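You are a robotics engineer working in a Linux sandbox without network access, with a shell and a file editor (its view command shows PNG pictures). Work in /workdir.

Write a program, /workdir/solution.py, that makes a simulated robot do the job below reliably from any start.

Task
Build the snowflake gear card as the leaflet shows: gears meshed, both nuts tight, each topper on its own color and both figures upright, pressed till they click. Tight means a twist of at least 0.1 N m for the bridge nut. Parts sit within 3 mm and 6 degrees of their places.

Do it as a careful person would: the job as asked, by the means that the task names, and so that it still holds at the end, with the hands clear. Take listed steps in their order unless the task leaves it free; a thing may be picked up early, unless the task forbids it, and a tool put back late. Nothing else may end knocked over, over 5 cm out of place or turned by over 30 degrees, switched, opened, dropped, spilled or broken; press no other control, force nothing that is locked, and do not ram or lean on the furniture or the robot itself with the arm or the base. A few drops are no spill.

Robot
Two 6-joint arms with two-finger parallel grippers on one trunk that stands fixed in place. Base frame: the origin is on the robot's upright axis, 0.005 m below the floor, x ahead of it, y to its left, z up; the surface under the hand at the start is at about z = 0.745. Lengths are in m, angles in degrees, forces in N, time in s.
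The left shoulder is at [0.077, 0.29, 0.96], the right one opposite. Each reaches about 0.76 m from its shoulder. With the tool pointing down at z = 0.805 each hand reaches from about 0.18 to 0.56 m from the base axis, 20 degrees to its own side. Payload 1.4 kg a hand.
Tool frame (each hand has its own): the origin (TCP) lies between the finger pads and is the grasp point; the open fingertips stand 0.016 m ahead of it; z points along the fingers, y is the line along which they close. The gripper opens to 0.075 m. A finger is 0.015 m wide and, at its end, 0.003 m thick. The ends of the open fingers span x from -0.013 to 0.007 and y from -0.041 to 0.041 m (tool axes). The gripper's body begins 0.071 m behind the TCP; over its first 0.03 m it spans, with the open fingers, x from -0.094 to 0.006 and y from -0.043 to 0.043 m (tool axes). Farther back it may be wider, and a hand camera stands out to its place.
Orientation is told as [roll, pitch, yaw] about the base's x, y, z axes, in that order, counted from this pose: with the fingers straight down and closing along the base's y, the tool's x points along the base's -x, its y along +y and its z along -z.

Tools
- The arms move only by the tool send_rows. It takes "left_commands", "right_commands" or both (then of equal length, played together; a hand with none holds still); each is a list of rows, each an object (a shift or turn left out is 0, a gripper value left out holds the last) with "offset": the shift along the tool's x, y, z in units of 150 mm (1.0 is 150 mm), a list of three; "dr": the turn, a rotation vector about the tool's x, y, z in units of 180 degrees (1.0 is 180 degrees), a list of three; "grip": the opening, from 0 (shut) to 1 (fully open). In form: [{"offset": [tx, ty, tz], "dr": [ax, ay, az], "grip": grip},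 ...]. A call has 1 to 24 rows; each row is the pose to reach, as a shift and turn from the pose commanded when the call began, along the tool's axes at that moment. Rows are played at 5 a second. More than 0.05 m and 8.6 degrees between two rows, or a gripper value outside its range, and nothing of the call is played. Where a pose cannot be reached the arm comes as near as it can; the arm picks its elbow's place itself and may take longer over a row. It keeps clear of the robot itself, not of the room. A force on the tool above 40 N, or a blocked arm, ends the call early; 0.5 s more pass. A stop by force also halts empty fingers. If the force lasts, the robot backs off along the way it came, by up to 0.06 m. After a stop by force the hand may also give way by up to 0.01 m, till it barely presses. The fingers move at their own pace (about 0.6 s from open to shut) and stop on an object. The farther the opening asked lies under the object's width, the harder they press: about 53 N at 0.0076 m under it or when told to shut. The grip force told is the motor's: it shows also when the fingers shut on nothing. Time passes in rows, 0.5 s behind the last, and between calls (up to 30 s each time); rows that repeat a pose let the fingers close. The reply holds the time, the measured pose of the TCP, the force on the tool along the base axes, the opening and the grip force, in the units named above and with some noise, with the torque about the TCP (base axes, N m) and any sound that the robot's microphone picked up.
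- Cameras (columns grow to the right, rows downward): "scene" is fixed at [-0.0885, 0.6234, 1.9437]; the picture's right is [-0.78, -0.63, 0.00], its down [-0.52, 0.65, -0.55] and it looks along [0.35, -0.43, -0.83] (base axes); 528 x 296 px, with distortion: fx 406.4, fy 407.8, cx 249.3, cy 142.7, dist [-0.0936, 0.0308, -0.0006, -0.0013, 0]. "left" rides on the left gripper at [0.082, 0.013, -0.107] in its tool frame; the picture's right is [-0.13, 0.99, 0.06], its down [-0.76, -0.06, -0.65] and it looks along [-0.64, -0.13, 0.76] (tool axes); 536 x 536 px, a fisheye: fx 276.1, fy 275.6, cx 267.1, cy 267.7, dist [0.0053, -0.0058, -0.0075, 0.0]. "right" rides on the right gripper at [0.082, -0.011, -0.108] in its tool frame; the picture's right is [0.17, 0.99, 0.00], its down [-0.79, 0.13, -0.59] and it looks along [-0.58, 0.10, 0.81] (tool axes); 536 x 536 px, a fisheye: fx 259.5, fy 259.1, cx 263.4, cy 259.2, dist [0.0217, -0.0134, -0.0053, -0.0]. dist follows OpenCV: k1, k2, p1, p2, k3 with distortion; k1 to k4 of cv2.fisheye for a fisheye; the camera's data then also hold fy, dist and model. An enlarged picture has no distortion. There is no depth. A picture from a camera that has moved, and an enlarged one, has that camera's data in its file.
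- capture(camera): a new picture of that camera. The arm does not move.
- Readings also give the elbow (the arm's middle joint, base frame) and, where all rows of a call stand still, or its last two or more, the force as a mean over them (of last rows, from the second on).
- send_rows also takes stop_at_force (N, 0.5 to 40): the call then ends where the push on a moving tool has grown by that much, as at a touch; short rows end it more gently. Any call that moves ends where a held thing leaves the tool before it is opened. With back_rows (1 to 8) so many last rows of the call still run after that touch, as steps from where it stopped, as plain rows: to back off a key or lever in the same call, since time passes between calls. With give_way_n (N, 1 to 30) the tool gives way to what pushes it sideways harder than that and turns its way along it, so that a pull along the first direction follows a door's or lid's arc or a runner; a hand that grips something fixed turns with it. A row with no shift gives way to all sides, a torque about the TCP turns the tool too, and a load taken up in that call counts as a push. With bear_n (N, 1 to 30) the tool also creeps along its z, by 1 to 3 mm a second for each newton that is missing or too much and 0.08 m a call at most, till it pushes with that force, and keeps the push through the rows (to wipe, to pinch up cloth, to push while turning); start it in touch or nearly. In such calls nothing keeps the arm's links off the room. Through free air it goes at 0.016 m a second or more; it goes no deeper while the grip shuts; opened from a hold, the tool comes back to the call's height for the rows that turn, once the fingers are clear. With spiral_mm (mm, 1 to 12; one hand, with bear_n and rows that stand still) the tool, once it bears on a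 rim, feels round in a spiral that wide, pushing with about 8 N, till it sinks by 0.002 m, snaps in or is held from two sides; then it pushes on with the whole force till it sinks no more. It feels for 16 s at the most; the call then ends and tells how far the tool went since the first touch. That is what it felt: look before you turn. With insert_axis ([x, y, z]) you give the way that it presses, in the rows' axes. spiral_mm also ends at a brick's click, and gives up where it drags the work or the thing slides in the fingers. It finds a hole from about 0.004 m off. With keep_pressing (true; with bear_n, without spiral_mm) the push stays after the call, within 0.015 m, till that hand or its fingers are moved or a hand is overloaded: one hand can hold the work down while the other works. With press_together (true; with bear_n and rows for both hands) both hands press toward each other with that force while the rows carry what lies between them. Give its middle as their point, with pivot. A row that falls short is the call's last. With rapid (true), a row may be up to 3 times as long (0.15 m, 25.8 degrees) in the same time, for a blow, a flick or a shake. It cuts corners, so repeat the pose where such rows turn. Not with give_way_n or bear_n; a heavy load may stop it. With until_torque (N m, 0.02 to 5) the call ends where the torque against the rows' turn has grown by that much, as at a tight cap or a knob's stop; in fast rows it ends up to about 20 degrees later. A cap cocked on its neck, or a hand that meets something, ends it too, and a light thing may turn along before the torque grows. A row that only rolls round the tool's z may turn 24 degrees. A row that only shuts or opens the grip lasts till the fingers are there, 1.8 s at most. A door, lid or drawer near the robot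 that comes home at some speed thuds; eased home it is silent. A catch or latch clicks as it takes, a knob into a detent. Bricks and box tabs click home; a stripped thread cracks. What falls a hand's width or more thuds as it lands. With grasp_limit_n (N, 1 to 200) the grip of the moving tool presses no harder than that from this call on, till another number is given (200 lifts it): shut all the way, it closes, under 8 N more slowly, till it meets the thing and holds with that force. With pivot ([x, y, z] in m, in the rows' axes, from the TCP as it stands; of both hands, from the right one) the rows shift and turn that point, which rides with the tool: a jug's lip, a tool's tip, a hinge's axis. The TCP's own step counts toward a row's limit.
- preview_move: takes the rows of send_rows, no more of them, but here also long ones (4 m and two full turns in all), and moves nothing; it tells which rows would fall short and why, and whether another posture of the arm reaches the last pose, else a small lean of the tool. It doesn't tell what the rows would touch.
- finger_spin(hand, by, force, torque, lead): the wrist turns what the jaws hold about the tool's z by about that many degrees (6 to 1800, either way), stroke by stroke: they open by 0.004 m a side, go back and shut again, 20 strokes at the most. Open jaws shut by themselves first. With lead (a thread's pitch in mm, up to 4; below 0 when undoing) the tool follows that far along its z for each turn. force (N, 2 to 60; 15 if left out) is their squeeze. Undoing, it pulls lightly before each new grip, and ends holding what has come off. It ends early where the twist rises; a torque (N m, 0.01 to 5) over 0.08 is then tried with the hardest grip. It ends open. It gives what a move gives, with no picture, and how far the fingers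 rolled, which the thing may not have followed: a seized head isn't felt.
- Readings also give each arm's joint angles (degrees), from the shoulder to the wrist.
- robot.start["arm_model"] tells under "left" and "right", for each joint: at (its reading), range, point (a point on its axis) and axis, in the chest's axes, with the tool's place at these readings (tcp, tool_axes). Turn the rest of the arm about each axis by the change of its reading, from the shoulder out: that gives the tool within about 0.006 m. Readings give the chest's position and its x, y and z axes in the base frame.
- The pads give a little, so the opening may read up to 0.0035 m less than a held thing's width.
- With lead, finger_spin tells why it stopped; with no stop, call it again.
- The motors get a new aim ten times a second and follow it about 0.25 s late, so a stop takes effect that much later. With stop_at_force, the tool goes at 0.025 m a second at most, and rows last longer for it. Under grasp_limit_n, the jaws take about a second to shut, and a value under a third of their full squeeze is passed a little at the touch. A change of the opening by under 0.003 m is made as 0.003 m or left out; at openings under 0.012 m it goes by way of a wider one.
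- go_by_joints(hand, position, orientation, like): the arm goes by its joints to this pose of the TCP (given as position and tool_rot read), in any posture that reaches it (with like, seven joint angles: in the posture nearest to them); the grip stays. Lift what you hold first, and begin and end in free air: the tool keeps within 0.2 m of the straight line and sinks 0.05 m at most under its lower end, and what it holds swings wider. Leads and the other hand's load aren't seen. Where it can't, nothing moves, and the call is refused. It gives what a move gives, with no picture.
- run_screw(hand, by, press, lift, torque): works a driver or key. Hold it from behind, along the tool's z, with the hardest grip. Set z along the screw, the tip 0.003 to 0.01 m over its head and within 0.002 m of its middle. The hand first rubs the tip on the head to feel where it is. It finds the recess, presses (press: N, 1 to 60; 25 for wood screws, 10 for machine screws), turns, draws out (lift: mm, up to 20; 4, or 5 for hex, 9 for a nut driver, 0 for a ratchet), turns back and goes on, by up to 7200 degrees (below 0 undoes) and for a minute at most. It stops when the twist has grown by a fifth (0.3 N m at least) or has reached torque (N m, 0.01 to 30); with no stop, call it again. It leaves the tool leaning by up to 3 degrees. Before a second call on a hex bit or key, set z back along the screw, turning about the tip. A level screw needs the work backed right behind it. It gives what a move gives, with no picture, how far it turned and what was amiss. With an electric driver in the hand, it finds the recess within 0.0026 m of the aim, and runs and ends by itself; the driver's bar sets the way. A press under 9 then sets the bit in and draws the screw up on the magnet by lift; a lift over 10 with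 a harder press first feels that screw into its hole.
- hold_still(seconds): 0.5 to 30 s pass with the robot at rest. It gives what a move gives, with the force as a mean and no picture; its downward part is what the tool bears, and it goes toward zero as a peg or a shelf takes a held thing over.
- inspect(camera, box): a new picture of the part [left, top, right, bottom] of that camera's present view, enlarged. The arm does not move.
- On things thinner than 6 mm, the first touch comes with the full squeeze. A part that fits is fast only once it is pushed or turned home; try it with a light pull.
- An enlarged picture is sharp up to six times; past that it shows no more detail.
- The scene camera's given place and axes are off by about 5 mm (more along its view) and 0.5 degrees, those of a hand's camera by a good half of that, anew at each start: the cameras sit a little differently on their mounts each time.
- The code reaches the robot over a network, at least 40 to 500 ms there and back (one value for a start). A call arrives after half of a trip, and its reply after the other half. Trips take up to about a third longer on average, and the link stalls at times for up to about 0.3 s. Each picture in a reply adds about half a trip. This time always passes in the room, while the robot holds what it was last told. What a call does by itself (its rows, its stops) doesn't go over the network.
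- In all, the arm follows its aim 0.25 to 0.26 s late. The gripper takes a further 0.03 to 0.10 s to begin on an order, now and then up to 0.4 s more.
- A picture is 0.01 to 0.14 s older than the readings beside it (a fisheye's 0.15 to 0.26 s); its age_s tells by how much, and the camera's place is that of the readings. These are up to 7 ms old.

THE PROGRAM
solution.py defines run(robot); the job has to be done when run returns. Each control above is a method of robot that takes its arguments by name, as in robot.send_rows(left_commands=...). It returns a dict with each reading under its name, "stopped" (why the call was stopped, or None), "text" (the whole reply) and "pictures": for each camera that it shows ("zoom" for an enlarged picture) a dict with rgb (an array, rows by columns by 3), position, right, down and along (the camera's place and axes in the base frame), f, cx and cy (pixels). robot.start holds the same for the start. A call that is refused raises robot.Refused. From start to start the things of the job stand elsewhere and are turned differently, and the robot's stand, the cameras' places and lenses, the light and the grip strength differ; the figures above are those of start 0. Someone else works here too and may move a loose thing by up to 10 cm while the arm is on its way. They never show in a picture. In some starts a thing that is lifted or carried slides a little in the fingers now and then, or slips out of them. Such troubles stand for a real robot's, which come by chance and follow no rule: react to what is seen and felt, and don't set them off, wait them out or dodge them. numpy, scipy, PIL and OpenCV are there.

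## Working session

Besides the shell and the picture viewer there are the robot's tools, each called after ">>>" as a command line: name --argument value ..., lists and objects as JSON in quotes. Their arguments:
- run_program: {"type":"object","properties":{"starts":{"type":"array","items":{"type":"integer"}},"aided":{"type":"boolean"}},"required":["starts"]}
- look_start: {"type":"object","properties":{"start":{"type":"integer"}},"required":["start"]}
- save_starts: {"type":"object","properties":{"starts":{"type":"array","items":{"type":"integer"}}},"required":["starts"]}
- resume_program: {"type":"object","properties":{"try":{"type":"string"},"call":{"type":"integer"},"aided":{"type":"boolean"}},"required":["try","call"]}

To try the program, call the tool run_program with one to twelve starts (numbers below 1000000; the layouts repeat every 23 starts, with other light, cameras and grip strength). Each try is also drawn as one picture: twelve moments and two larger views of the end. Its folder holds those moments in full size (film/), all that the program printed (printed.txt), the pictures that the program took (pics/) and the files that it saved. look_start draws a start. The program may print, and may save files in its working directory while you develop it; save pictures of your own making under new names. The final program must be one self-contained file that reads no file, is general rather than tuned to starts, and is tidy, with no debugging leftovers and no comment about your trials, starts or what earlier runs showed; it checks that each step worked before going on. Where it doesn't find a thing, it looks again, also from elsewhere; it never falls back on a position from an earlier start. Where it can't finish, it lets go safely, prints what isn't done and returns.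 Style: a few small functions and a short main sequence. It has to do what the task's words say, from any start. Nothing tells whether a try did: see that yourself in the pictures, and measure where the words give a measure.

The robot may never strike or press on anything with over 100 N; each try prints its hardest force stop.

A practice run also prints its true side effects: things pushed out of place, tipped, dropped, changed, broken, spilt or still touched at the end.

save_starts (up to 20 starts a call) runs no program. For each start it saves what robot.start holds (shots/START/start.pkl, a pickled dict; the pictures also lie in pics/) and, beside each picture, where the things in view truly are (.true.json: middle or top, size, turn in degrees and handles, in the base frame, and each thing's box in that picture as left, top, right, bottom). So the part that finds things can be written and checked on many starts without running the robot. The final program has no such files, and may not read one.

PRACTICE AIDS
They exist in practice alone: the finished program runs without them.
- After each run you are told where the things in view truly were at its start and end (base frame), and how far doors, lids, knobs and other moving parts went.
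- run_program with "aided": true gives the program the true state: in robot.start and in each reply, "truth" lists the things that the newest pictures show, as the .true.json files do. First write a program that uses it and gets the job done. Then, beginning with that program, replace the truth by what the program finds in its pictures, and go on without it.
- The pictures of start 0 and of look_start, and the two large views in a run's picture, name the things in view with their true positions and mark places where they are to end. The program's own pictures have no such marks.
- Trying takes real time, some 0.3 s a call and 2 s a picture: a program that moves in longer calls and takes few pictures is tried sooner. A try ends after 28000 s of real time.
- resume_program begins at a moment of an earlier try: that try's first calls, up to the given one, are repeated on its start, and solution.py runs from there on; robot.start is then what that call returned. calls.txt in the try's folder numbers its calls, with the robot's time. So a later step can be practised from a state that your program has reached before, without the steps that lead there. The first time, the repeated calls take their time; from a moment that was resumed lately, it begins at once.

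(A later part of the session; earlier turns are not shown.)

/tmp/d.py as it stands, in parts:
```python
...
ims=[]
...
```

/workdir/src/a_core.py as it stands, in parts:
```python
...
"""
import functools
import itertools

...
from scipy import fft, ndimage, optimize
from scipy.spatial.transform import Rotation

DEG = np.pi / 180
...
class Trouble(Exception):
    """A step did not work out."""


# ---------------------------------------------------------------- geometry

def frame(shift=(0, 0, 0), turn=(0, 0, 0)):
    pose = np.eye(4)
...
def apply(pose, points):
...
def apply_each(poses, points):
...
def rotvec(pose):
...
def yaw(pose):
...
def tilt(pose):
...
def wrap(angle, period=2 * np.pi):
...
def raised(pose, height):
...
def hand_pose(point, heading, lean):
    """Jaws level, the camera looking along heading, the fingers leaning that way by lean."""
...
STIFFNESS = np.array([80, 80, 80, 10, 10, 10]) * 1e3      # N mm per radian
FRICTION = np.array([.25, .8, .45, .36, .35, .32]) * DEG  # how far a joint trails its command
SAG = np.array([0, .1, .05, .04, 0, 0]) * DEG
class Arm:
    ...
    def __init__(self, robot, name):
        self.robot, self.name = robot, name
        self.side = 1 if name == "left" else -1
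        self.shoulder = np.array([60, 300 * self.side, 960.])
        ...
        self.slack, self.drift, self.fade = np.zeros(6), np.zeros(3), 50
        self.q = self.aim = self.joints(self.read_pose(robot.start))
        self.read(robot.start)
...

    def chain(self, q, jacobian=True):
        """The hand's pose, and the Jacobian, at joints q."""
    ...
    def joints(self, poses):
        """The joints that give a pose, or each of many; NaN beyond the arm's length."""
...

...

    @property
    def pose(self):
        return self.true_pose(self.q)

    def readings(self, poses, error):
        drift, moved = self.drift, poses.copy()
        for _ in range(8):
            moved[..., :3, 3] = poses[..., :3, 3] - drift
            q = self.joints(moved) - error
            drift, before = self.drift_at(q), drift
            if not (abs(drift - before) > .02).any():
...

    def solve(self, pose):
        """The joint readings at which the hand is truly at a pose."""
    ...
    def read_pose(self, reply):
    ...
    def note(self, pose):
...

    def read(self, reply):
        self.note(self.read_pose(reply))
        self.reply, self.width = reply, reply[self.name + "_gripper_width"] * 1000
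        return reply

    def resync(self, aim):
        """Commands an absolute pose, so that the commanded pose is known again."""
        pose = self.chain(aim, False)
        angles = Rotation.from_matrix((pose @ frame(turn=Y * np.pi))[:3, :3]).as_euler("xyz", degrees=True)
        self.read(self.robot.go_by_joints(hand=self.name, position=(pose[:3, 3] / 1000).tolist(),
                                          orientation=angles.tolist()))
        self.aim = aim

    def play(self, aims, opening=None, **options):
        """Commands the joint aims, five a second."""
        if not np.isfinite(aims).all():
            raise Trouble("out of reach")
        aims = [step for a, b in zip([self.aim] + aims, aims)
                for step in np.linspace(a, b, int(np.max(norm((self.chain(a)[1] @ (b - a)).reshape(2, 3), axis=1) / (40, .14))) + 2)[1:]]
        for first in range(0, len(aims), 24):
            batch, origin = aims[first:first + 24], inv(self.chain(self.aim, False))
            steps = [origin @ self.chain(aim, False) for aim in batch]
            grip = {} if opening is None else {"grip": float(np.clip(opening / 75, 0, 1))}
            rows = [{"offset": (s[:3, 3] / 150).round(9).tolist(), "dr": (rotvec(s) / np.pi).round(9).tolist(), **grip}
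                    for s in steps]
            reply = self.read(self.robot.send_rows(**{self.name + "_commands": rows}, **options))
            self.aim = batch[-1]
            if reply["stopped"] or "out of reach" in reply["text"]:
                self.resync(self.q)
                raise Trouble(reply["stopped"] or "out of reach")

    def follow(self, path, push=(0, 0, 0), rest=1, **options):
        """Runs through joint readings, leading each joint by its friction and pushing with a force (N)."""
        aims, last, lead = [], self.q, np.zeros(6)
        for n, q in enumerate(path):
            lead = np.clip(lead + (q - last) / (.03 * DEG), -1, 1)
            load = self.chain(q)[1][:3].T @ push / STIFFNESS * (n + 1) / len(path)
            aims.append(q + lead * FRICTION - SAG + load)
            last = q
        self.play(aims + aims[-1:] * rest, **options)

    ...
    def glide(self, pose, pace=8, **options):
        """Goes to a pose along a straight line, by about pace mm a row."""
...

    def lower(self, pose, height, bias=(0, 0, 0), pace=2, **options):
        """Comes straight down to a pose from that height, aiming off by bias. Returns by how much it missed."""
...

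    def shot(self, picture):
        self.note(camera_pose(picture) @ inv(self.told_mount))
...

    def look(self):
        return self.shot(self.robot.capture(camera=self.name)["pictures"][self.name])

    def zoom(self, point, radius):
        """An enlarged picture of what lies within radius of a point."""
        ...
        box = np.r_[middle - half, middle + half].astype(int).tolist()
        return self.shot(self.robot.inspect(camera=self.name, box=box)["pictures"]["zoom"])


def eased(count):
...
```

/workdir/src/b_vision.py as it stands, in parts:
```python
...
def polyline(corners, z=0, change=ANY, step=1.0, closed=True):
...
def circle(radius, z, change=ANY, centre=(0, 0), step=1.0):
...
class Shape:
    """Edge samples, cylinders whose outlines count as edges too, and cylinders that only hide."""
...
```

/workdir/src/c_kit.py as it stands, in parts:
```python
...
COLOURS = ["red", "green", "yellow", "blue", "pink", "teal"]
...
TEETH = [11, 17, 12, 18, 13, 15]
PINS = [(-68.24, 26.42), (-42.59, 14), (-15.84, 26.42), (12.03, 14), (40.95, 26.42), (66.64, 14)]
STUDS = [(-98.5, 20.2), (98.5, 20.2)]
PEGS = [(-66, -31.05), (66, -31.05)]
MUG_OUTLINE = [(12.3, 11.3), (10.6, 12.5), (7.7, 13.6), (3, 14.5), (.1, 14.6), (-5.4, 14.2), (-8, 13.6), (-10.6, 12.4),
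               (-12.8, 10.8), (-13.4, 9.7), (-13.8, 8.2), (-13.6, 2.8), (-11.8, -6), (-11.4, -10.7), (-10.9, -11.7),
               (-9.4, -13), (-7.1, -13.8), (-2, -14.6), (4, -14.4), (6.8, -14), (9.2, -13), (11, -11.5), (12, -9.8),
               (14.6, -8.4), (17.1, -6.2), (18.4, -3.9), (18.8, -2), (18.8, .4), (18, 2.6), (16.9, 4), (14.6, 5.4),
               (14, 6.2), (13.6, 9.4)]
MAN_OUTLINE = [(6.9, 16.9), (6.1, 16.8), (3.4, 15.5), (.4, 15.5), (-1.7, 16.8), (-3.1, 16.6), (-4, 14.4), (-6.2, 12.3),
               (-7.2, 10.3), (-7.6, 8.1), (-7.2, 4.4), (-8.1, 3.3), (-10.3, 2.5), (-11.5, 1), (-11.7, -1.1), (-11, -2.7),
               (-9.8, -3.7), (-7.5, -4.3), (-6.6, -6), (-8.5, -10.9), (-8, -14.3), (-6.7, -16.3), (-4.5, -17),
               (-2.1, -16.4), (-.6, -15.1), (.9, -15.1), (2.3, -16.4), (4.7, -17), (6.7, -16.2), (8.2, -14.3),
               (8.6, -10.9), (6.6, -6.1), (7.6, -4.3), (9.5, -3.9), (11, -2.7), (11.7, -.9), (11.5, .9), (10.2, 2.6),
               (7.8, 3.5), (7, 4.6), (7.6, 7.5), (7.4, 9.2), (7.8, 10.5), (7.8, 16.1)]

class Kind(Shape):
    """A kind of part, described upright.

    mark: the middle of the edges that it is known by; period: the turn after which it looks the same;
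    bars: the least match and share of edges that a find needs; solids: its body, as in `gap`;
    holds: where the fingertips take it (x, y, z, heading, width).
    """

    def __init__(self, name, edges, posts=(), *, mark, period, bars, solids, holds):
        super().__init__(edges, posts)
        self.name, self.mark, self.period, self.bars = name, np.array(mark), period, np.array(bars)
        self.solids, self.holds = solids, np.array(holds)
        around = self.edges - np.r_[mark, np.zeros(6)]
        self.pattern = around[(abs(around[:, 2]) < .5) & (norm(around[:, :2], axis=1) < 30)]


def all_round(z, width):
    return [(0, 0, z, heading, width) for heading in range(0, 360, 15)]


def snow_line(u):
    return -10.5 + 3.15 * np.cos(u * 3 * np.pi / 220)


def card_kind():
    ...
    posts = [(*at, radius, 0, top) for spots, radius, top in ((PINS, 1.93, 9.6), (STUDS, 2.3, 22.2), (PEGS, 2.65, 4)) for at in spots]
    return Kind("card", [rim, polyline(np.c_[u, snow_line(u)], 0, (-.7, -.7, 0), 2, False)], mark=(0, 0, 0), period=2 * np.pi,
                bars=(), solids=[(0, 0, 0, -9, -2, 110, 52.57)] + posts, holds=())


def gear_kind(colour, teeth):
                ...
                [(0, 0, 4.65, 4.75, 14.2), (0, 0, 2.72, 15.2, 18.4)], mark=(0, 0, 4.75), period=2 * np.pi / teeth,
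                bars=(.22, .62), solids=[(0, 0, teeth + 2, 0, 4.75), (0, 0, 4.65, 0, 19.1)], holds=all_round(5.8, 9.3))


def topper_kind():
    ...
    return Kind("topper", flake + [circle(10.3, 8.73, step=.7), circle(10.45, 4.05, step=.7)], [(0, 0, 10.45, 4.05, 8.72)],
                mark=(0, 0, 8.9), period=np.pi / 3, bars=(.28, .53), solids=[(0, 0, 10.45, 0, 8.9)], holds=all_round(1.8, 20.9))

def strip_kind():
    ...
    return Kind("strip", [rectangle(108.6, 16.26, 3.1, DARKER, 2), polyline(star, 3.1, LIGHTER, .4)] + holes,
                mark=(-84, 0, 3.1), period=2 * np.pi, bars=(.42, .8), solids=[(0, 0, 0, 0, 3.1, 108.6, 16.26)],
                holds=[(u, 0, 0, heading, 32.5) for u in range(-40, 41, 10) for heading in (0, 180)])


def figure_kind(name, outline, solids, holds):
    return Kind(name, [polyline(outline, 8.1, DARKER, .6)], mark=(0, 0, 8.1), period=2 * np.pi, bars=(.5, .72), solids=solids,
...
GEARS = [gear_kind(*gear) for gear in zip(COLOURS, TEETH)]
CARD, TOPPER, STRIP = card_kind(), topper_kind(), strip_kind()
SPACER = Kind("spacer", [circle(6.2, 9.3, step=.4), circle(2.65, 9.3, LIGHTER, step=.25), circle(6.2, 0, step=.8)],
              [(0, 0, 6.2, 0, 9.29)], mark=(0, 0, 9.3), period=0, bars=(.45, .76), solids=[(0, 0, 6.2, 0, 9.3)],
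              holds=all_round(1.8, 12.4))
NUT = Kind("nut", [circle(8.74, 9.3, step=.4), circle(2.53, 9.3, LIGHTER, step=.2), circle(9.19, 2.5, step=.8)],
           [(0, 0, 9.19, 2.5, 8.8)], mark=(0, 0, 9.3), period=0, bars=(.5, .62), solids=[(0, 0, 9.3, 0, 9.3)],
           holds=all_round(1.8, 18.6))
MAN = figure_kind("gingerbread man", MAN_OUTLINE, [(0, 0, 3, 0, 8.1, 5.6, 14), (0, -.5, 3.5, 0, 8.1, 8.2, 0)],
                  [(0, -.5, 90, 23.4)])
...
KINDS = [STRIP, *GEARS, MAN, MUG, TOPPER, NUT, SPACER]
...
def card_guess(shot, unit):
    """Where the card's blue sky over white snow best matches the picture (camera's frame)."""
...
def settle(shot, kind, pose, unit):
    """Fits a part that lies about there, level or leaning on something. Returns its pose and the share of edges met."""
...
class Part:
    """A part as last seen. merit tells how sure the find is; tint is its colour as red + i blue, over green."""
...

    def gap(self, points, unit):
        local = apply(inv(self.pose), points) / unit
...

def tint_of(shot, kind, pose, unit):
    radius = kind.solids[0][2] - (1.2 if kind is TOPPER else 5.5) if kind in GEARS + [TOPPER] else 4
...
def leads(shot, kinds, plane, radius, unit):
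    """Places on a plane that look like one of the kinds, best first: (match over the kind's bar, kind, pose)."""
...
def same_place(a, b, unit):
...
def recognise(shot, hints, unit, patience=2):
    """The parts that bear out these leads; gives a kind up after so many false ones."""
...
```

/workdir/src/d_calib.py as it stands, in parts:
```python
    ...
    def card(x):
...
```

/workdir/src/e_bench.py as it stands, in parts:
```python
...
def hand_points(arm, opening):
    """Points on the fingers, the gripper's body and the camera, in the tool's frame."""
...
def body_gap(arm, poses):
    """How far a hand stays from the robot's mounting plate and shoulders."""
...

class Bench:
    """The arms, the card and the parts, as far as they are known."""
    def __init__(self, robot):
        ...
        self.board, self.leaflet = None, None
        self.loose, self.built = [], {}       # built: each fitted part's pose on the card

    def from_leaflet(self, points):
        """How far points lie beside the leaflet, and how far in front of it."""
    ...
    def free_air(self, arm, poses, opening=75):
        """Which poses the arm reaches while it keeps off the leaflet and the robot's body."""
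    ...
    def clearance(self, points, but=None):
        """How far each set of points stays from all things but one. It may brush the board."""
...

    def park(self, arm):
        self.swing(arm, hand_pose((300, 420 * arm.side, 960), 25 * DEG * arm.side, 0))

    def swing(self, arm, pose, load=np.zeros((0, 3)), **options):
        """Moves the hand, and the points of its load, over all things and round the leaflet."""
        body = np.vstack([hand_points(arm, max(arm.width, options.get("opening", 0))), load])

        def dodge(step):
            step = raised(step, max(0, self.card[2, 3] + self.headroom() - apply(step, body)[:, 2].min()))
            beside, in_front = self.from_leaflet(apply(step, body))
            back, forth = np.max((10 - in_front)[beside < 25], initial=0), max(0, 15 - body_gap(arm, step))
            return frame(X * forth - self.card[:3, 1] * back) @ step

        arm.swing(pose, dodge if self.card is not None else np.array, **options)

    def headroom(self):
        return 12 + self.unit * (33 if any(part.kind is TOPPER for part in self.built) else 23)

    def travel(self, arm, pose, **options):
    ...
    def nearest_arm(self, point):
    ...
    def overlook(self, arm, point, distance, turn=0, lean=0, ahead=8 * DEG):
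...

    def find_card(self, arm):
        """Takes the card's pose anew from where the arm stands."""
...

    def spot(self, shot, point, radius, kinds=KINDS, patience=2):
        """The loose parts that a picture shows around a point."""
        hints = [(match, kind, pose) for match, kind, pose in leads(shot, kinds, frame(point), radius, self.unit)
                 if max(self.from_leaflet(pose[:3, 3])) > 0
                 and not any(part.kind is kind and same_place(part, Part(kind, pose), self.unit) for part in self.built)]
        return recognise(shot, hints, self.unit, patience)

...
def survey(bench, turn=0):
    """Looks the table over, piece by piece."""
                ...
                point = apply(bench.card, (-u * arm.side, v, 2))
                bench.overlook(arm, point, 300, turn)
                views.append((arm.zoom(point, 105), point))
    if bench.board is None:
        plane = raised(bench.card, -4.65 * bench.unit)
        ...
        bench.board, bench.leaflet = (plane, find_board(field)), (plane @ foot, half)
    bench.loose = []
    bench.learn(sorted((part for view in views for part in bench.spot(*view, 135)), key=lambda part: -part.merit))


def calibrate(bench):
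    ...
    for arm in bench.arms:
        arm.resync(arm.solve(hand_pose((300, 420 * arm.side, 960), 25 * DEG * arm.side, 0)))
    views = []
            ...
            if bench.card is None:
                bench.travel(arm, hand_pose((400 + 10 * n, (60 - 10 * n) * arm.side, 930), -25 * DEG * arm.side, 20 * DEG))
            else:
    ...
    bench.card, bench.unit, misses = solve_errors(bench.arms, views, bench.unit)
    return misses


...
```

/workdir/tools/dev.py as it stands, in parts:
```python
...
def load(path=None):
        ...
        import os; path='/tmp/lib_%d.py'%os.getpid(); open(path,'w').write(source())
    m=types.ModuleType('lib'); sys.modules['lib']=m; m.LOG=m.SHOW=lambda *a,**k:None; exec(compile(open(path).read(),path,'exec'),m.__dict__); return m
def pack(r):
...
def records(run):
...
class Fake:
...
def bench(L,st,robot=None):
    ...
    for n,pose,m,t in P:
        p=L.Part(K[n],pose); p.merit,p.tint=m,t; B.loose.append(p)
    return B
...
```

View /tmp/m.png

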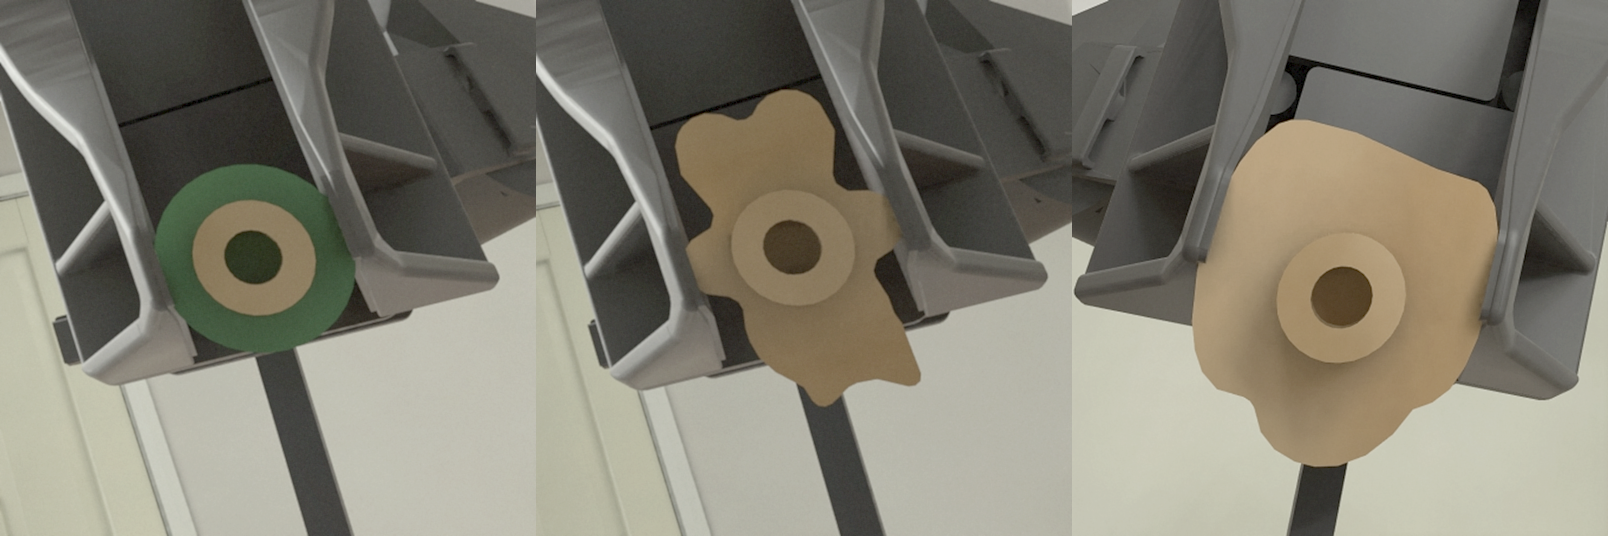

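```bash
cd /workdir && cat > /tmp/e4.py <<'E'
import sys; sys.path.insert(0,'/workdir/tools')
from dev import *
L=load(); inv=np.linalg.inv; ims=[]
B,S=pics(L,12,'030_start12',221); u=B.unit
tags={n:t for n,(name,kw,r,t) in enumerate(records('030_start12'),221) if t is not None}
for n,(name,pose) in tags.items():
    s=S[n]; out=L.circle(10.45,4.2,step=.4) if name=='topper' else L.polyline(L.MAN_OUTLINE if 'ginger' in name else L.MUG_OUTLINE,4.2,step=.4)
    K=L.Shape([out]); H=L.Shape([L.circle(6.2,0,step=.3),L.circle(2.9,0,step=.2)])
    T,sh=L.fit(s,K,inv(s.pose)@pose,u,(32,24,16,12,8,5,3,2),(9,9,5,1e-3,1e-3,.1))
    T2,sh2=L.fit(s,H,T,u,(12,8,5,3,2),(9,9,1e-3,1e-4,1e-4,1e-4))
    print(name,sh,sh2,(inv(T)@T2)[:3,3]/u,(s.pose@T-pose)[:3,3])
    im=draw(L,s,K,T,u,s=1); ims.append(draw(L,s,H,T2,u,im,s=1)[::-1,::-1])
sheet(ims,3)
E
python3 /tmp/e4.py; rm -rf runs/030_start12/pics; cat /tmp/p1.py
```

```text
topper 0.7317073170731707 1.0 [-0.04 -0.   -0.  ] [ 0.11  1.97 -2.15]
gingerbread man 0.7803030303030303 1.0 [ 0.04 -0.01  0.  ] [ 0.94  4.42 -1.58]
mug 0.8307086614173228 0.1318181818181818 [-0.77 -0.02 -0.  ] [ 1.46 -2.   -3.48]
import sys; sys.path.insert(0,'/workdir/tools')
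from param import *
L=load(); from lib import *
for st in range(13):
    B=bench(L,st); u=B.unit; t0=time.time(); o=[]
    for p in B.loose:
        k=p.kind
        G=[(*PINS[GEARS.index(k)],0)] if k in GEARS else [(*s,0 if k is SPACER else 12.4) for s in STUDS] if k in(SPACER,NUT) else [(0,20.2,9.3)] if k is STRIP else [(*PINS[COLOURS.index(min(COLOURS,key=p.off_colour))],15)] if k is TOPPER else [(*PEGS[k is MUG],0)]
        c,a,g,w=min((best_grip(B,p,p.pose,B.card@frame(np.array(x)*u)) for x in G),key=lambda w:w[0])
        if c>3.5 or k is STRIP: o.append('%s %.1f %s %d'%(k.name,min(c,99),a.name[0],round(np.arcsin(-g[2,0])/DEG))+(' u%d'%g[0,3] if k is STRIP else ''))
    print(st,B.card[:2,3].round(),'%.0fs'%(time.time()-t0),' | '.join(o))
```

View /tmp/m.png

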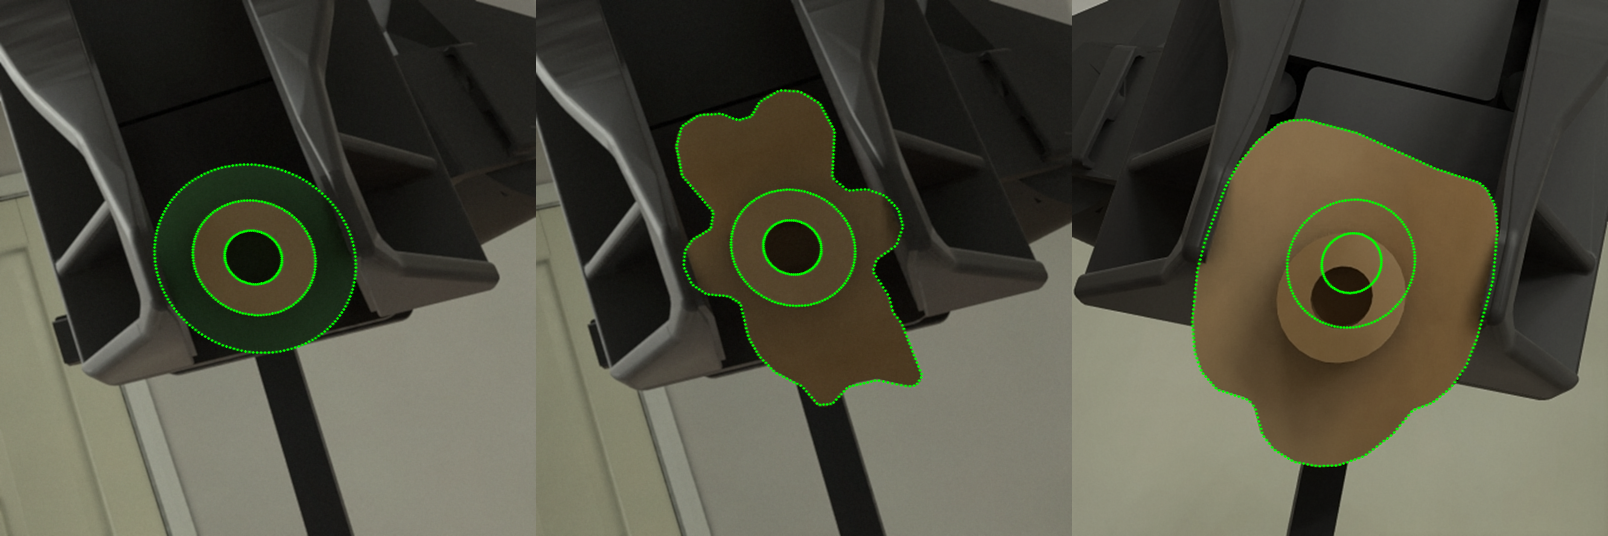

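```bash
cd /workdir && sed -i 's/T2,sh2=L.fit(s,H,T,u/T2,sh2=L.fit(s,H,T@L.frame(L.X*3*(name=="mug")),u/' /tmp/e4.py && python3 /tmp/e4.py && python3 - <<'E'
import sys; sys.path.insert(0,'/workdir/tools')
from dev import *
L=load(); T=pickle.load(open('/tmp/truth.pkl','rb'))
for k in (L.MUG,L.MAN,L.STRIP):
  o=[]
  for st in range(13):
    B=bench(L,st)
    for p in B.loose:
        for t in T[st]:
            if p.kind is k and kindname(t['name'])==k.name: o.append(L.wrap(L.yaw(p.pose)-t['yaw']*L.DEG)/L.DEG)
  print(k.name,np.array(o),np.median(o))
E
grep -E 'refit|PICK' runs/019_start12/log.txt | awk '{print $2,$3}' | tr '\n' ' '; cat /tmp/d7.py
```

```text
topper 0.7317073170731707 1.0 [-0.04 -0.   -0.  ] [ 0.11  1.97 -2.15]
gingerbread man 0.7803030303030303 1.0 [ 0.04 -0.01  0.  ] [ 0.94  4.42 -1.58]
mug 0.8307086614173228 1.0 [ 2.62  0.03 -0.  ] [ 1.46 -2.   -3.48]
mug [ 0.03 -0.02  0.36 -0.04] 0.0054290195912156825
gingerbread man [-1.02 -0.48  0.04 -0.61  0.14] -0.4807478310410492
strip [-0.3  -0.41  0.38  0.29 -0.47  0.08 -0.5  -0.05 -0.22 -0.75  1.07  0.02 -0.45] -0.22297628154432694
PICK red refit 0.90 refit 0.90 refit 0.89 refit 0.92 refit 0.91 refit 0.86 PICK green refit 0.94 refit 0.88 refit 0.97 refit 0.96 refit 0.94 refit 0.96 PICK yellow refit 0.96 refit 0.93 refit 0.96 refit 0.96 refit 0.89 refit 0.93 PICK blue refit 0.95 refit 0.93 refit 0.97 refit 0.97 refit 0.94 refit 0.95 PICK pink refit 0.95 refit 0.93 refit 0.92 refit 0.93 refit 0.90 refit 0.93 PICK teal refit 0.95 refit 0.92 refit 0.91 refit 0.93 refit 0.95 refit 0.93 PICK spacer refit 0.91 refit 0.98 refit 0.99 refit 0.99 refit 0.99 refit 0.30 PICK spacer refit 0.97 refit 0.99 refit 0.76 refit 0.83 refit 0.72 refit 0.80 refit 0.84 PICK strip refit 0.82 refit 0.72 refit 0.74 refit 0.75 refit 0.78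 refit 0.78 import sys; sys.path.insert(0,'/workdir/tools')
from param import *
L=load(); from lib import *
for st in map(int,sys.argv[1:]):
    cal,S=calshots(L,f'014_start{st}',lambda t:t[0]=='tile'); u=cal['unit']; C=cal['card']
    B=Bench(S[0][1].arm.robot); B.card=C; B.unit=u
    plane=raised(C,-4.65*u); F=edge_map([s for _,s,_ in S],plane); foot,half=find_leaflet(F); B.board,B.leaflet=(plane,find_board(F)),(plane@foot,half)
    B.learn(sorted((p for t,s,_ in S for p in B.spot(s,np.r_[t[1][:2],C[2,3]+2],135)),key=lambda p:-p.merit)); K=B.loose
    cnt={k.name:sum(p.kind is k for p in K)-dict(topper=6,nut=2,spacer=2).get(k.name,1) for k in KINDS}
    print(st,half,{k:v for k,v in cnt.items() if v},'weak',[(p.kind.name,round(float(p.merit),2)) for p in K if p.merit<.1])
    pickle.dump((B.board,B.leaflet,[(p.kind.name,p.pose,p.merit,p.tint) for p in K]),open(f'/workdir/runs/014_start{st}/map.pkl','wb'))
```

```bash
cd /workdir && cp -r src /tmp/src_bak1 && python3 - <<'E'
import re
def sub(p,a,b):
    s=open(p).read(); assert s.count(a)==1,(p,a,s.count(a)); open(p,'w').write(s.replace(a,b))
def cut(p,a,b,new):
    s=open(p).read(); i=s.index(a); j=s.index(b,i) if b else len(s); open(p,'w').write(s[:i]+new+s[j:])
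p='src/a_core.py'
sub(p,"from scipy.spatial.transform import Rotation","from scipy.spatial import KDTree\nfrom scipy.spatial.transform import Rotation")
sub(p,"        self.robot, self.name = robot, name\n","        self.robot, self.name, self.partner = robot, name, None\n")
sub(p,"        self.q = self.aim = self.joints","        self.strain, self.clicks = 0, 0\n        self.q = self.aim = self.joints")
cut(p,"    def read(self, reply):","    def swing(self",'''    def read(self, reply):
        self.note(self.read_pose(reply))
        self.width, self.twist = reply[self.name + "_gripper_width"] * 1000, reply[self.name + "_torque"][2]
        self.clicks += any(line.startswith("heard") and ("snap" in line or "click" in line) for line in reply["text"].splitlines())
        return reply

    def call(self, control, **arguments):
        try:
            return getattr(self.robot, control)(**arguments)
        except self.robot.Refused as refusal:
            raise Trouble(refusal) from None

    def resync(self, aim):
        """Commands an absolute pose, so that the commanded pose is known again."""
        pose, self.aim, self.strain = self.chain(aim, False), self.q, 0
        angles = Rotation.from_matrix((pose @ frame(turn=Y * np.pi))[:3, :3]).as_euler("xyz", degrees=True)
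        with contextlib.suppress(Trouble):
            self.read(self.call("go_by_joints", hand=self.name, position=(pose[:3, 3] / 1000).tolist(), orientation=angles.tolist()))
            self.aim = aim

    def rows_needed(self, a, b):
        return int(np.max(norm((self.chain(a)[1] @ (b - a)).reshape(2, 3), axis=1) / (40, .14))) + 1

    def play(self, aims, opening=None, **options):
        """Commands the joint aims, five a second."""
        if not np.isfinite(aims).all():
            raise Trouble("out of reach")
        aims = [step for a, b in zip([self.aim] + aims, aims) for step in np.linspace(a, b, self.rows_needed(a, b) + 1)[1:]]
        grip = {} if opening is None else {"grip": float(np.clip(opening / 75, 0, 1))}
        for first in range(0, len(aims), 24):
            batch, origin = aims[first:first + 24], inv(self.chain(self.aim, False))
            steps = [origin @ self.chain(aim, False) for aim in batch]
            rows = [{"offset": (s[:3, 3] / 150).round(9).tolist(), "dr": (rotvec(s) / np.pi).round(9).tolist(), **grip}
                    for s in steps]
            reply = self.read(self.call("send_rows", **{self.name + "_commands": rows}, **options))
            self.aim = batch[-1]
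            if reply["stopped"] or "out of reach" in reply["text"]:
                self.partner.read(reply)
                for arm in (self.partner, self):
                    arm.resync(arm.q)
                raise Stopped(reply["stopped"]) if reply["stopped"] else Trouble("out of reach")

    def grip(self, opening):
        self.play([self.aim], opening)

    def press(self, force):
        """Pushes straight down with a force (N) on what the hand touches."""
        before, self.strain = self.strain, -force * self.chain(self.q)[1][2] / STIFFNESS
        self.play([self.aim + (self.strain - before) * share for share in (.25, .5, .75, 1, 1)])

    def follow(self, path, **options):
        """Runs through joint readings, leading each joint by its friction."""
        aims, last, lead, self.strain = [], self.q, np.zeros(6), 0
        for q in path:
            lead, last = np.clip(lead + (q - last) / (.03 * DEG), -1, 1), q
            aims.append(q + lead * FRICTION - SAG)
        TRACK(self, path, lead)
        self.play(aims + aims[-1:], **options)
        TRACK(self)

''')
sub(p,"import functools\n","import contextlib\nimport functools\n")
sub(p,'''    """A step did not work out."""
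''','''    """A step did not work out."""


class Stopped(Trouble):
    """The robot ended a move early."""
''')
cut(p,"    def lower(self","    def shot(self",'''    def lift(self, height):
        self.glide(raised(self.pose, height))

    def lower(self, pose, height, bias=(0, 0, 0)):
        """Comes straight down to a pose from that height, aiming off by bias. Returns by how much it missed."""
        heights = height * np.r_[1, 1, 1 - eased(int(height / 3) + 2)]
        self.follow([self.solve(frame(Z * step + bias) @ pose) for step in heights])
        LOG("   lower %.0f" % height, (self.pose - pose)[:3, 3], "bias", np.array(bias))
        return (self.pose - pose)[:3, 3]

''')
sub(p,'self.robot.capture(camera=self.name)','self.call("capture", camera=self.name)')
sub(p,'self.robot.inspect(camera=self.name, box=box)','self.call("inspect", camera=self.name, box=box)')

p='src/c_kit.py'
s=open(p).read(); ns={}; exec(s[s.index("MUG_OUTLINE"):s.index("MAN_OUTLINE")],ns)
import textwrap
f=lambda v:('%g'%round(v,1)).replace('-0.','-.') if abs(v)>=1 or v<0 else ('%g'%round(v,1)).lstrip('0') or '0'
body=', '.join('(%s,_%s)'%(f(x-2.6),f(y)) for x,y in ns['MUG_OUTLINE'])
cut(p,"MUG_OUTLINE","MAN_OUTLINE",textwrap.fill("MUG_OUTLINE = ["+body+"]",120,subsequent_indent=' '*15,break_on_hyphens=False).replace(',_',', ')+"\n")
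cut(p,"class Kind(Shape):","def snow_line",'''class Kind(Shape):
    """A kind of part, described upright.

    mark: the middle of the edges that it is known by; period: the turn after which it looks the same;
    bars: the least match and share of edges that a find needs; solids: its body, as in `gap`;
    holds: where the fingertips take it (x, y, z, heading, width, what speaks against it);
    slide: the heights over its seat at which it meets its pin, and down to which it slides freely.
    """

    def __init__(self, name, edges, posts=(), *, mark=(0, 0, 0), period=2 * np.pi, bars=(), solids, holds=(), slide=(), count=1):
        super().__init__(edges, posts)
        self.name, self.mark, self.period, self.bars = name, np.array(mark), period, np.array(bars)
        self.solids, self.holds, self.slide, self.count = solids, np.array(holds), np.array(slide), count
        self.radius, self.height = norm(self.edges[:, :2], axis=1).max(), self.edges[:, 2].max()
        around = self.edges - np.r_[mark, np.zeros(6)]
        self.pattern = around[(abs(around[:, 2]) < .5) & (norm(around[:, :2], axis=1) < 30)]


def all_round(z, width):
    return [(0, 0, z, heading, width, 0) for heading in HEADINGS]


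''')
sub(p,"PEGS = [(-66, -31.05), (66, -31.05)]\n","PEGS = [(-66, -31.05), (66, -31.05)]\nHEADINGS = np.arange(0, 360, 15) * DEG\n")
sub(p,'''2, False)], mark=(0, 0, 0), period=2 * np.pi,
                bars=(), solids=[(0, 0, 0, -9, -2, 110, 52.57)] + posts, holds=())''','''2, False)],
                solids=[(0, 0, 0, -9, -2, 110, 52.57)] + posts)''')
sub(p,"holds=all_round(5.8, 9.3))","holds=all_round(5.8, 9.3),\n                slide=(9.6, 0))")
sub(p,"holds=all_round(1.8, 20.9))","holds=all_round(2.2, 20.9),\n                slide=(3.7, .9), count=6)")
sub(p,"mark=(-84, 0, 3.1), period=2 * np.pi, bars","mark=(-84, 0, 3.1), bars")
sub(p,"holds=[(u, 0, 0, heading, 32.5) for u in range(-40, 41, 10) for heading in (0, 180)])","holds=[(u, 0, 0, heading, 32.5, (u / 20) ** 2) for u in range(-40, 41, 10) for heading in (0, np.pi)], slide=(12.9, 0))")
cut(p,"def figure_kind","GEARS = ",'''def figure_kind(name, outline, solids, firm_headings):
    edges, holds = polyline(outline, 8.1, DARKER, .6), []
    for heading in HEADINGS:
        along, across, _ = apply(frame(turn=-Z * heading), edges[:, :3]).T
        low, high = across[abs(along) < 6].min(), across[abs(along) < 6].max()
        middle = apply(frame(turn=Z * heading), (0, (low + high) / 2, 2.6))
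        holds.append((*middle, heading, high - low, 0 if round(heading / DEG) % 180 in firm_headings else 12))
    return Kind(name, [edges], mark=(0, 0, 8.1), bars=(.5, .72), solids=solids, holds=holds, slide=(4, .9))


''')
sub(p,"holds=all_round(1.8, 12.4))","holds=all_round(2.2, 12.4), slide=(22.2, 0), count=2)")
sub(p,"holds=all_round(1.8, 18.6))","holds=all_round(2.6, 18.6), slide=(9.8, 5.7), count=2)")
cut(p,"MAN = figure_kind","KINDS = ",'''MAN = figure_kind("gingerbread man", MAN_OUTLINE, [(0, 0, 3, 0, 8.1, 5.6, 14), (0, -.5, 3.5, 0, 8.1, 8.2, 0)], [90])
MUG = figure_kind("mug", MUG_OUTLINE, [(-2.6, 0, 6, 0, 8.1, 7.8, 8.6), (9.4, -1, 7, 0, 8.1)], [0, 90])
''')
cut(p,"    def gap(self, points, unit):","def tint_of",'''    @property
    def colour(self):
        return min(COLOURS, key=self.off_colour) if self.kind is TOPPER else None

    def gap(self, points, unit):
        local, crank = apply(inv(self.pose), points) / unit, [(0, 0, 8.5, 0, 17.4)] * (self.colour == "red")
        return np.min([gap(local, solid) for solid in self.kind.solids + crank], 0) * unit


''')

p='src/e_bench.py'
sub(p,'''        self.loose, self.built = [], {}       # built: each fitted part's pose on the card
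''','''        self.loose, self.built, self.load = [], {}, None      # built: each fitted part's pose on the card
        self.arms[0].partner, self.arms[1].partner = self.arms[::-1]
''')
cut(p,"    def park(self, arm):","    def headroom",'''    def park(self, arm):
        self.swing(arm, parking_pose(arm))

    def swing(self, arm, pose, load=np.zeros((0, 3)), **options):
        """Moves the hand, and the points of its load, over all things and round the leaflet and the robot's body."""
        body = np.vstack([hand_points(arm, max(arm.width, options.get("opening", 0))), load])

        def dodge(step):
            step = raised(step, max(0, self.card[2, 3] + self.headroom() - apply(step, body)[:, 2].min()))
            beside, in_front = self.from_leaflet(apply(step, body))
            back = np.max((10 - in_front)[beside < 25], initial=0)
            forth = max(0, 15 - body_gap(arm, step), *(170 - apply(step, load)[:, 0]))
            return frame(X * forth - self.card[:3, 1] * back) @ step

        arm.swing(pose, dodge if self.card is not None else np.array, **options)

''')
sub(p,"class Bench:",'''def parking_pose(arm):
    return hand_pose((300, 420 * arm.side, 960), 25 * DEG * arm.side, 0)


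def overview_pose(arm, step=0):
    return hand_pose((400 + 10 * step, (60 - 10 * step) * arm.side, 930), -25 * DEG * arm.side, 20 * DEG)


class Bench:''')
cut(p,"    def find_card(self","    def spot(self",'''    def see_card(self, arm):
        """Takes the card's pose anew from where the arm stands. Tells whether it was seen."""
        shot = arm.look()
        for reaches, known in (((6,), True), ((24, 16, 12, 8), True), ((24, 16, 12, 8), False)):
            guess = inv(shot.pose) @ self.card if known else card_guess(shot, self.unit)
            seen, share = fit(shot, CARD, guess, self.unit, reaches + (4, 2, 2), (9, 9, 3, .02, .02, .1))
            LOG("  card %.2f" % share, (inv(self.card) @ shot.pose @ seen)[:3, 3], "tilt %.1f" % (tilt(shot.pose @ seen) / DEG))
            if share > .65:
                self.card = shot.pose @ seen
                for part, place in self.built.items():
                    part.pose = self.card @ place
                return True
        return False

    def find_card(self, arm):
        if not self.see_card(arm):
            raise Trouble("the card is not to be seen")

    def wanted(self):
        return [kind for kind in KINDS if sum(part.kind is kind for part in self.built) < kind.count]

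''')
sub(p,"def spot(self, shot, point, radius, kinds=KINDS, patience=2):","def spot(self, shot, point, radius):")
sub(p,"leads(shot, kinds, frame(point)","leads(shot, self.wanted(), frame(point)")
sub(p,"return recognise(shot, hints, self.unit, patience)","return recognise(shot, hints, self.unit)")
sub(p,'''                bench.overlook(arm, point, 300, turn)
                views.append((arm.zoom(point, 105), point))
''','''                with contextlib.suppress(Trouble):
                    bench.overlook(arm, point, 300, turn)
                    views.append((arm.zoom(point, 105), point))
''')
sub(p,"    bench.loose = []\n","")
sub(p,"key=lambda part: -part.merit))\n",'key=lambda part: -part.merit))\n    LOG("SURVEY", [(p.kind.name, p.colour) for p in bench.loose if p.merit < .1], {k.name: n for k in bench.wanted() if (n := sum(p.kind is k for p in [*bench.loose, *bench.built]) - k.count)}, [p.colour for p in bench.loose if p.colour])\n')
sub(p,"arm.resync(arm.solve(hand_pose((300, 420 * arm.side, 960), 25 * DEG * arm.side, 0)))","arm.resync(arm.solve(parking_pose(arm)))")
sub(p,"hand_pose((400 + 10 * n, (60 - 10 * n) * arm.side, 930), -25 * DEG * arm.side, 20 * DEG))","overview_pose(arm, n))")
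sub(p,"    return misses\n",'''    LOG("CALIBRATED", bench.unit, bench.card[:3, 3], len(views), np.sort(misses)[[len(misses) // 2, -3, -1]])
    if np.percentile(misses, 80) > 4:
        raise Trouble("the views of the card disagree")
''')
E
cat > src/f_plan.py <<'E'
# ---------------------------------------------------------------- choosing grips

LEANS = np.arange(-45, 46, 5) * DEG
LEAN_COSTS = ((LEANS / DEG - 10) / 15) ** 2
PLAY = 3.5  # mm between each open finger and the part


@functools.lru_cache(None)
def grips(kind, unit):
    """Poses of the hand in a part's frame, by hold and by lean and depth; and what speaks against each."""
    poses, costs = [], []
    for (x, y, z, heading, _, cost), (lean, lean_cost), rise in itertools.product(kind.holds, zip(LEANS, LEAN_COSTS), (0, 2.5)):
        contact = min(2 + lean / DEG / 8, 7)
        corner = max((edge - contact) * np.sin(lean) for edge in (-3, 7))
        poses.append(hand_pose((x * unit, y * unit, z * unit + corner + rise), heading, lean) @ frame((-contact, 0, -15)))
        costs.append(cost + lean_cost + (np.inf if kind is STRIP and rise else .6 * rise))
    return np.reshape(poses, (len(kind.holds), -1, 4, 4)), np.reshape(costs, (len(kind.holds), -1))


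def awkwardness(bench, arm, poses, part=None):
    """What speaks against each pose of a hand that is around a part, or shut; infinite where it is impossible."""
    opening = part.kind.holds[:, 4].max() * bench.unit + 2 * PLAY if part else 0
    margin = np.minimum(arm.margin(poses), arm.margin(raised(poses, 40)))
    cost, usable = np.full(margin.shape, np.inf), margin > 2.5 * DEG
    usable[usable] = bench.free_air(arm, poses[usable], opening)
    q, points = np.nan_to_num(arm.joints(poses[usable])), apply_each(poses[usable], hand_points(arm, opening))
    room = bench.clearance(points, part)
    cost[usable] = ((6 * DEG / margin[usable]) ** 2 + ((q[:, [0, 4, 5]] / DEG / (80, 45, 150)) ** 2).sum(1)
                    + 10 / body_gap(arm, poses[usable])
                    + np.where(room > -1, 6 * np.clip(1 - room / 5.5, 0, 2) ** 2, np.inf))
    return cost


def grip_costs(bench, part, pose):
    """The awkwardness of each arm's grips on a part at a pose."""
    return np.array([awkwardness(bench, arm, pose @ grips(part.kind, bench.unit)[0], part) for arm in bench.arms])


def carry_costs(bench, part, taking, setting):
    """What speaks against carrying a part by each grip. A round part may be set down turned any way."""
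    if part.kind in GEARS:
        setting = np.max([np.roll(setting, n, 1) for n in (-1, 0, 1)], 0)
    if part.kind.period < np.pi:
        setting = setting.min(1, keepdims=True)
    return grips(part.kind, bench.unit)[1] + taking + setting


def best_grip(bench, part, goal):
    """The best way to carry a part to a goal: cost, arm, the hand's pose in the part's frame, the part's width there."""
    costs = carry_costs(bench, part, grip_costs(bench, part, part.pose), grip_costs(bench, part, goal))
    side, hold, lean = np.unravel_index(costs.argmin(), costs.shape)
    return costs.min(), bench.arms[side], grips(part.kind, bench.unit)[0][hold, lean], part.kind.holds[hold, 4] * bench.unit


def free_places(bench, part):
    """Poses on the board at which there is room for a part."""
    plane, (board, *_) = bench.board
    grid = np.array(list(itertools.product(range(-160, 161, 8), range(-40, 41, 8), [1])))
    footprint = grid[Part(part.kind, frame()).gap(grid, bench.unit) < 10]
    places = np.array([frame((u, v, 0), Z * turn) for u in range(-330, 331, 30) for v in range(-190, 111, 30)
                       for turn in (HEADINGS[::2] if part.kind.period > np.pi else [0])])
    places = plane @ places[gap(apply_each(places, footprint) - 10 * Z, board).max(-1) < 0]
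    return np.random.default_rng(len(bench.loose)).permutation(places[bench.clearance(apply_each(places, footprint), part) > 3])


def best_stop(bench, part, goal=None):
    """The best place to put a part down, out of the way or on its way to a goal: cost, pose."""
    taking, stops = grip_costs(bench, part, part.pose), [(np.inf, None)]
    setting = grip_costs(bench, part, goal) if goal is not None else np.zeros_like(taking)
    ideal = carry_costs(bench, part, taking, np.zeros_like(taking)).min() + carry_costs(bench, part, 0, setting).min()
    for place in free_places(bench, part)[:120]:
        if stops[-1][0] <= ideal + 2 + len(stops) / 20:
            break
        there = grip_costs(bench, part, place)
        way_left = 50 + (0 if goal is None else norm((goal - place)[:3] * (10, 10, 0, .1)))
        onward = min(carry_costs(bench, part, there, setting).min(), way_left)
        stops.append((carry_costs(bench, part, taking, there).min() + onward, place))
    return min(stops, key=lambda stop: stop[0])


def neighbours(bench, part, rises):
    """The other loose parts, nearest first, by their gap to this one when it is raised: (gap, part)."""
    points = apply(part.pose, part.kind.edges[:, :3] * bench.unit)[:, None] + np.outer(rises, Z)
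    return sorted(((other.gap(points, bench.unit).min(), other) for other in bench.loose if other is not part), key=lambda found: found[0])


def widest_stroke(bench, arm, nut):
    """A grip on a nut from which it can be turned clockwise a long way, and how far that is."""
    poses, ways = grips(NUT, bench.unit)[0][:, ::2], []
    costs = awkwardness(bench, arm, nut.pose @ poses, nut) + LEAN_COSTS
    for steps in range(3, 13):
        worst = np.max([np.roll(costs, n, 0) for n in range(steps + 1)], 0)
        ways.append((worst.min() + 60 / steps, poses.reshape(-1, 4, 4)[worst.argmin()], steps * HEADINGS[1]))
    cost, grip, span = min(ways, key=lambda way: way[0])
    LOG("STROKE PLAN %.1f" % cost, "lean %.0f span %.0f" % (np.arcsin(-grip[2, 0]) / DEG, span / DEG))
    if cost == np.inf:
        raise Trouble("the nut is out of reach")
    return grip, span


def holding_pose(bench, arm, swept):
    """Where on the card shut fingertips can hold it down, away from the points that the other hand sweeps."""
    poses = np.array([hand_pose(np.array([-arm.side * u, -38, 0]) * bench.unit, heading, lean) @ frame((-6, 0, -15))
                      for u in (45, 90) for heading in HEADINGS for lean in LEANS])
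    room = KDTree(swept).query(apply_each(bench.card @ poses, hand_points(arm, 0)))[0].min(-1)
    costs = awkwardness(bench, arm, bench.card @ poses) + np.resize(LEAN_COSTS, len(poses)) + (60 / room) ** 4 + abs(poses[:, 0, 3]) / 30
    LOG("HOLD PLAN %.1f" % costs.min(), poses[costs.argmin()][:3, 3], "room %.0f" % room[costs.argmin()])
    if costs.min() == np.inf:
        raise Trouble("the card cannot be held")
    return poses[costs.argmin()]


E
cat > src/g_handle.py <<'E'
# ---------------------------------------------------------------- handling parts

def track(bench, arm, part):
    """Corrects a part's pose by a close look. Tells whether it was there."""
    kind, unit, before = part.kind, bench.unit, part.pose
    plane = before @ frame(kind.mark * unit)
    shot = arm.look() if kind is STRIP else arm.zoom(plane[:3, 3], kind.radius * unit + 14)
    fits = [fit(shot, kind, inv(shot.pose) @ before, unit, reaches + (8, 5, 3, 2), (4, 4, 3, .06, .06, .1))
            for reaches in ((), (16, 12), (32, 24, 16, 12))]
    fits = [(shot.pose @ seen, share) for seen, share in fits]
    if max(share for _, share in fits) < kind.bars[1] + .12:
        fits += [settle(shot, kind, pose, unit) for on in (plane, frame(plane[:3, 3])) for _, _, pose in leads(shot, [kind], on, 50, unit)[:2]
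                 if same_place(part, Part(kind, pose), unit)]
    pose, share = max(fits, key=lambda found: found[1])
    LOG("  track %.2f %d" % (share, len(fits)), (pose - before)[:3, 3], rotvec(inv(before) @ pose) / DEG, "tilt %.1f" % (tilt(pose) / DEG))
    SHOW(shot, kind, inv(shot.pose) @ pose)
    if share < .55:
        return False
    turned = yaw(inv(before) @ pose)
    part.pose = pose @ frame(turn=Z * ((kind.period and wrap(turned, kind.period)) - turned))
    return True


class Load:
    """A part in a hand. `held` is its pose in the hand, `seat` the pose that it is meant for on the card."""

    def __init__(self, bench, arm, part, held, seat):
        self.bench, self.arm, self.part, self.held, self.seat = bench, arm, part, held, seat

    def hand(self, height=0, turn=0, aside=0j):
        """Where the hand is when the part is that far off its seat."""
        return self.bench.card @ frame((aside.real, aside.imag, height)) @ self.seat @ frame(turn=Z * turn) @ inv(self.held)

    def offset(self):
        """How far the part is off its seat: height, turn, aside."""
        pose = inv(self.bench.card) @ self.arm.pose @ self.held
        x, y, z = (pose - self.seat)[:3, 3]
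        return z, yaw(inv(self.seat) @ pose), x + 1j * y

    def move(self, steps, **options):
        """Moves the part through offsets from its seat. Tells whether that ran through without a stop."""
        try:
            self.arm.follow([self.arm.solve(self.hand(*step)) for step in steps], **options)
            LOG("   at", np.array([self.offset()[2].real, self.offset()[2].imag, self.offset()[0]]), self.arm.twist)
        except Stopped:
            return False
        return True

    def look(self):
        """Sees how the part sits in the hand."""
        self.part.pose = self.arm.pose @ self.held
        if self.arm.width < 5 or not track(self.bench, self.arm, self.part):
            raise Trouble("the part is not in the hand as it should be")
        self.held = inv(self.arm.pose) @ self.part.pose
        LOG("  seen", (inv(self.bench.card) @ self.part.pose - self.seat)[:3, 3], rotvec(inv(self.bench.card @ self.seat) @ self.part.pose) / DEG)

    def carry(self, height):
        """Carries the part to that height over its seat, turned the way that suits the arm best."""
        bench, kind = self.bench, self.part.kind
        seats = self.seat @ np.array([frame(turn=Z * angle) for angle in np.arange(0, 2 * np.pi - .01, kind.period or 5 * DEG)])
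        costs = awkwardness(bench, self.arm, bench.card @ seats @ inv(self.held), self.part)
        LOG("  carry %.1f" % costs.min())
        if costs.min() == np.inf:
            raise Trouble("the part's place is out of reach")
        self.seat = seats[costs.argmin()]
        bench.travel(self.arm, self.hand(height), load=apply(self.held, kind.edges[::4, :3] * (1, 1, 0) * bench.unit))

    def let_go(self):
        """Opens the hand and lifts it. Tells whether the part stayed on its seat."""
        self.part.pose, self.bench.load = self.arm.pose @ self.held, None
        self.arm.grip(self.arm.width + 2 * PLAY + 2)
        seen = track(self.bench, self.arm, self.part)
        off = inv(self.bench.card @ self.seat) @ self.part.pose
        LOG("  FREE", seen, off[:3, 3], rotvec(off) / DEG)
        self.arm.lift(40)
        return seen and norm(off[:3, 3]) < 3 and tilt(off) < 5 * DEG


def sight(bench, arm, part):
    """Looks at a loose part, and forgets it if it is no longer there."""
    if not track(bench, arm, part):
        bench.loose.remove(part)
        raise Trouble("the part is not where it was")


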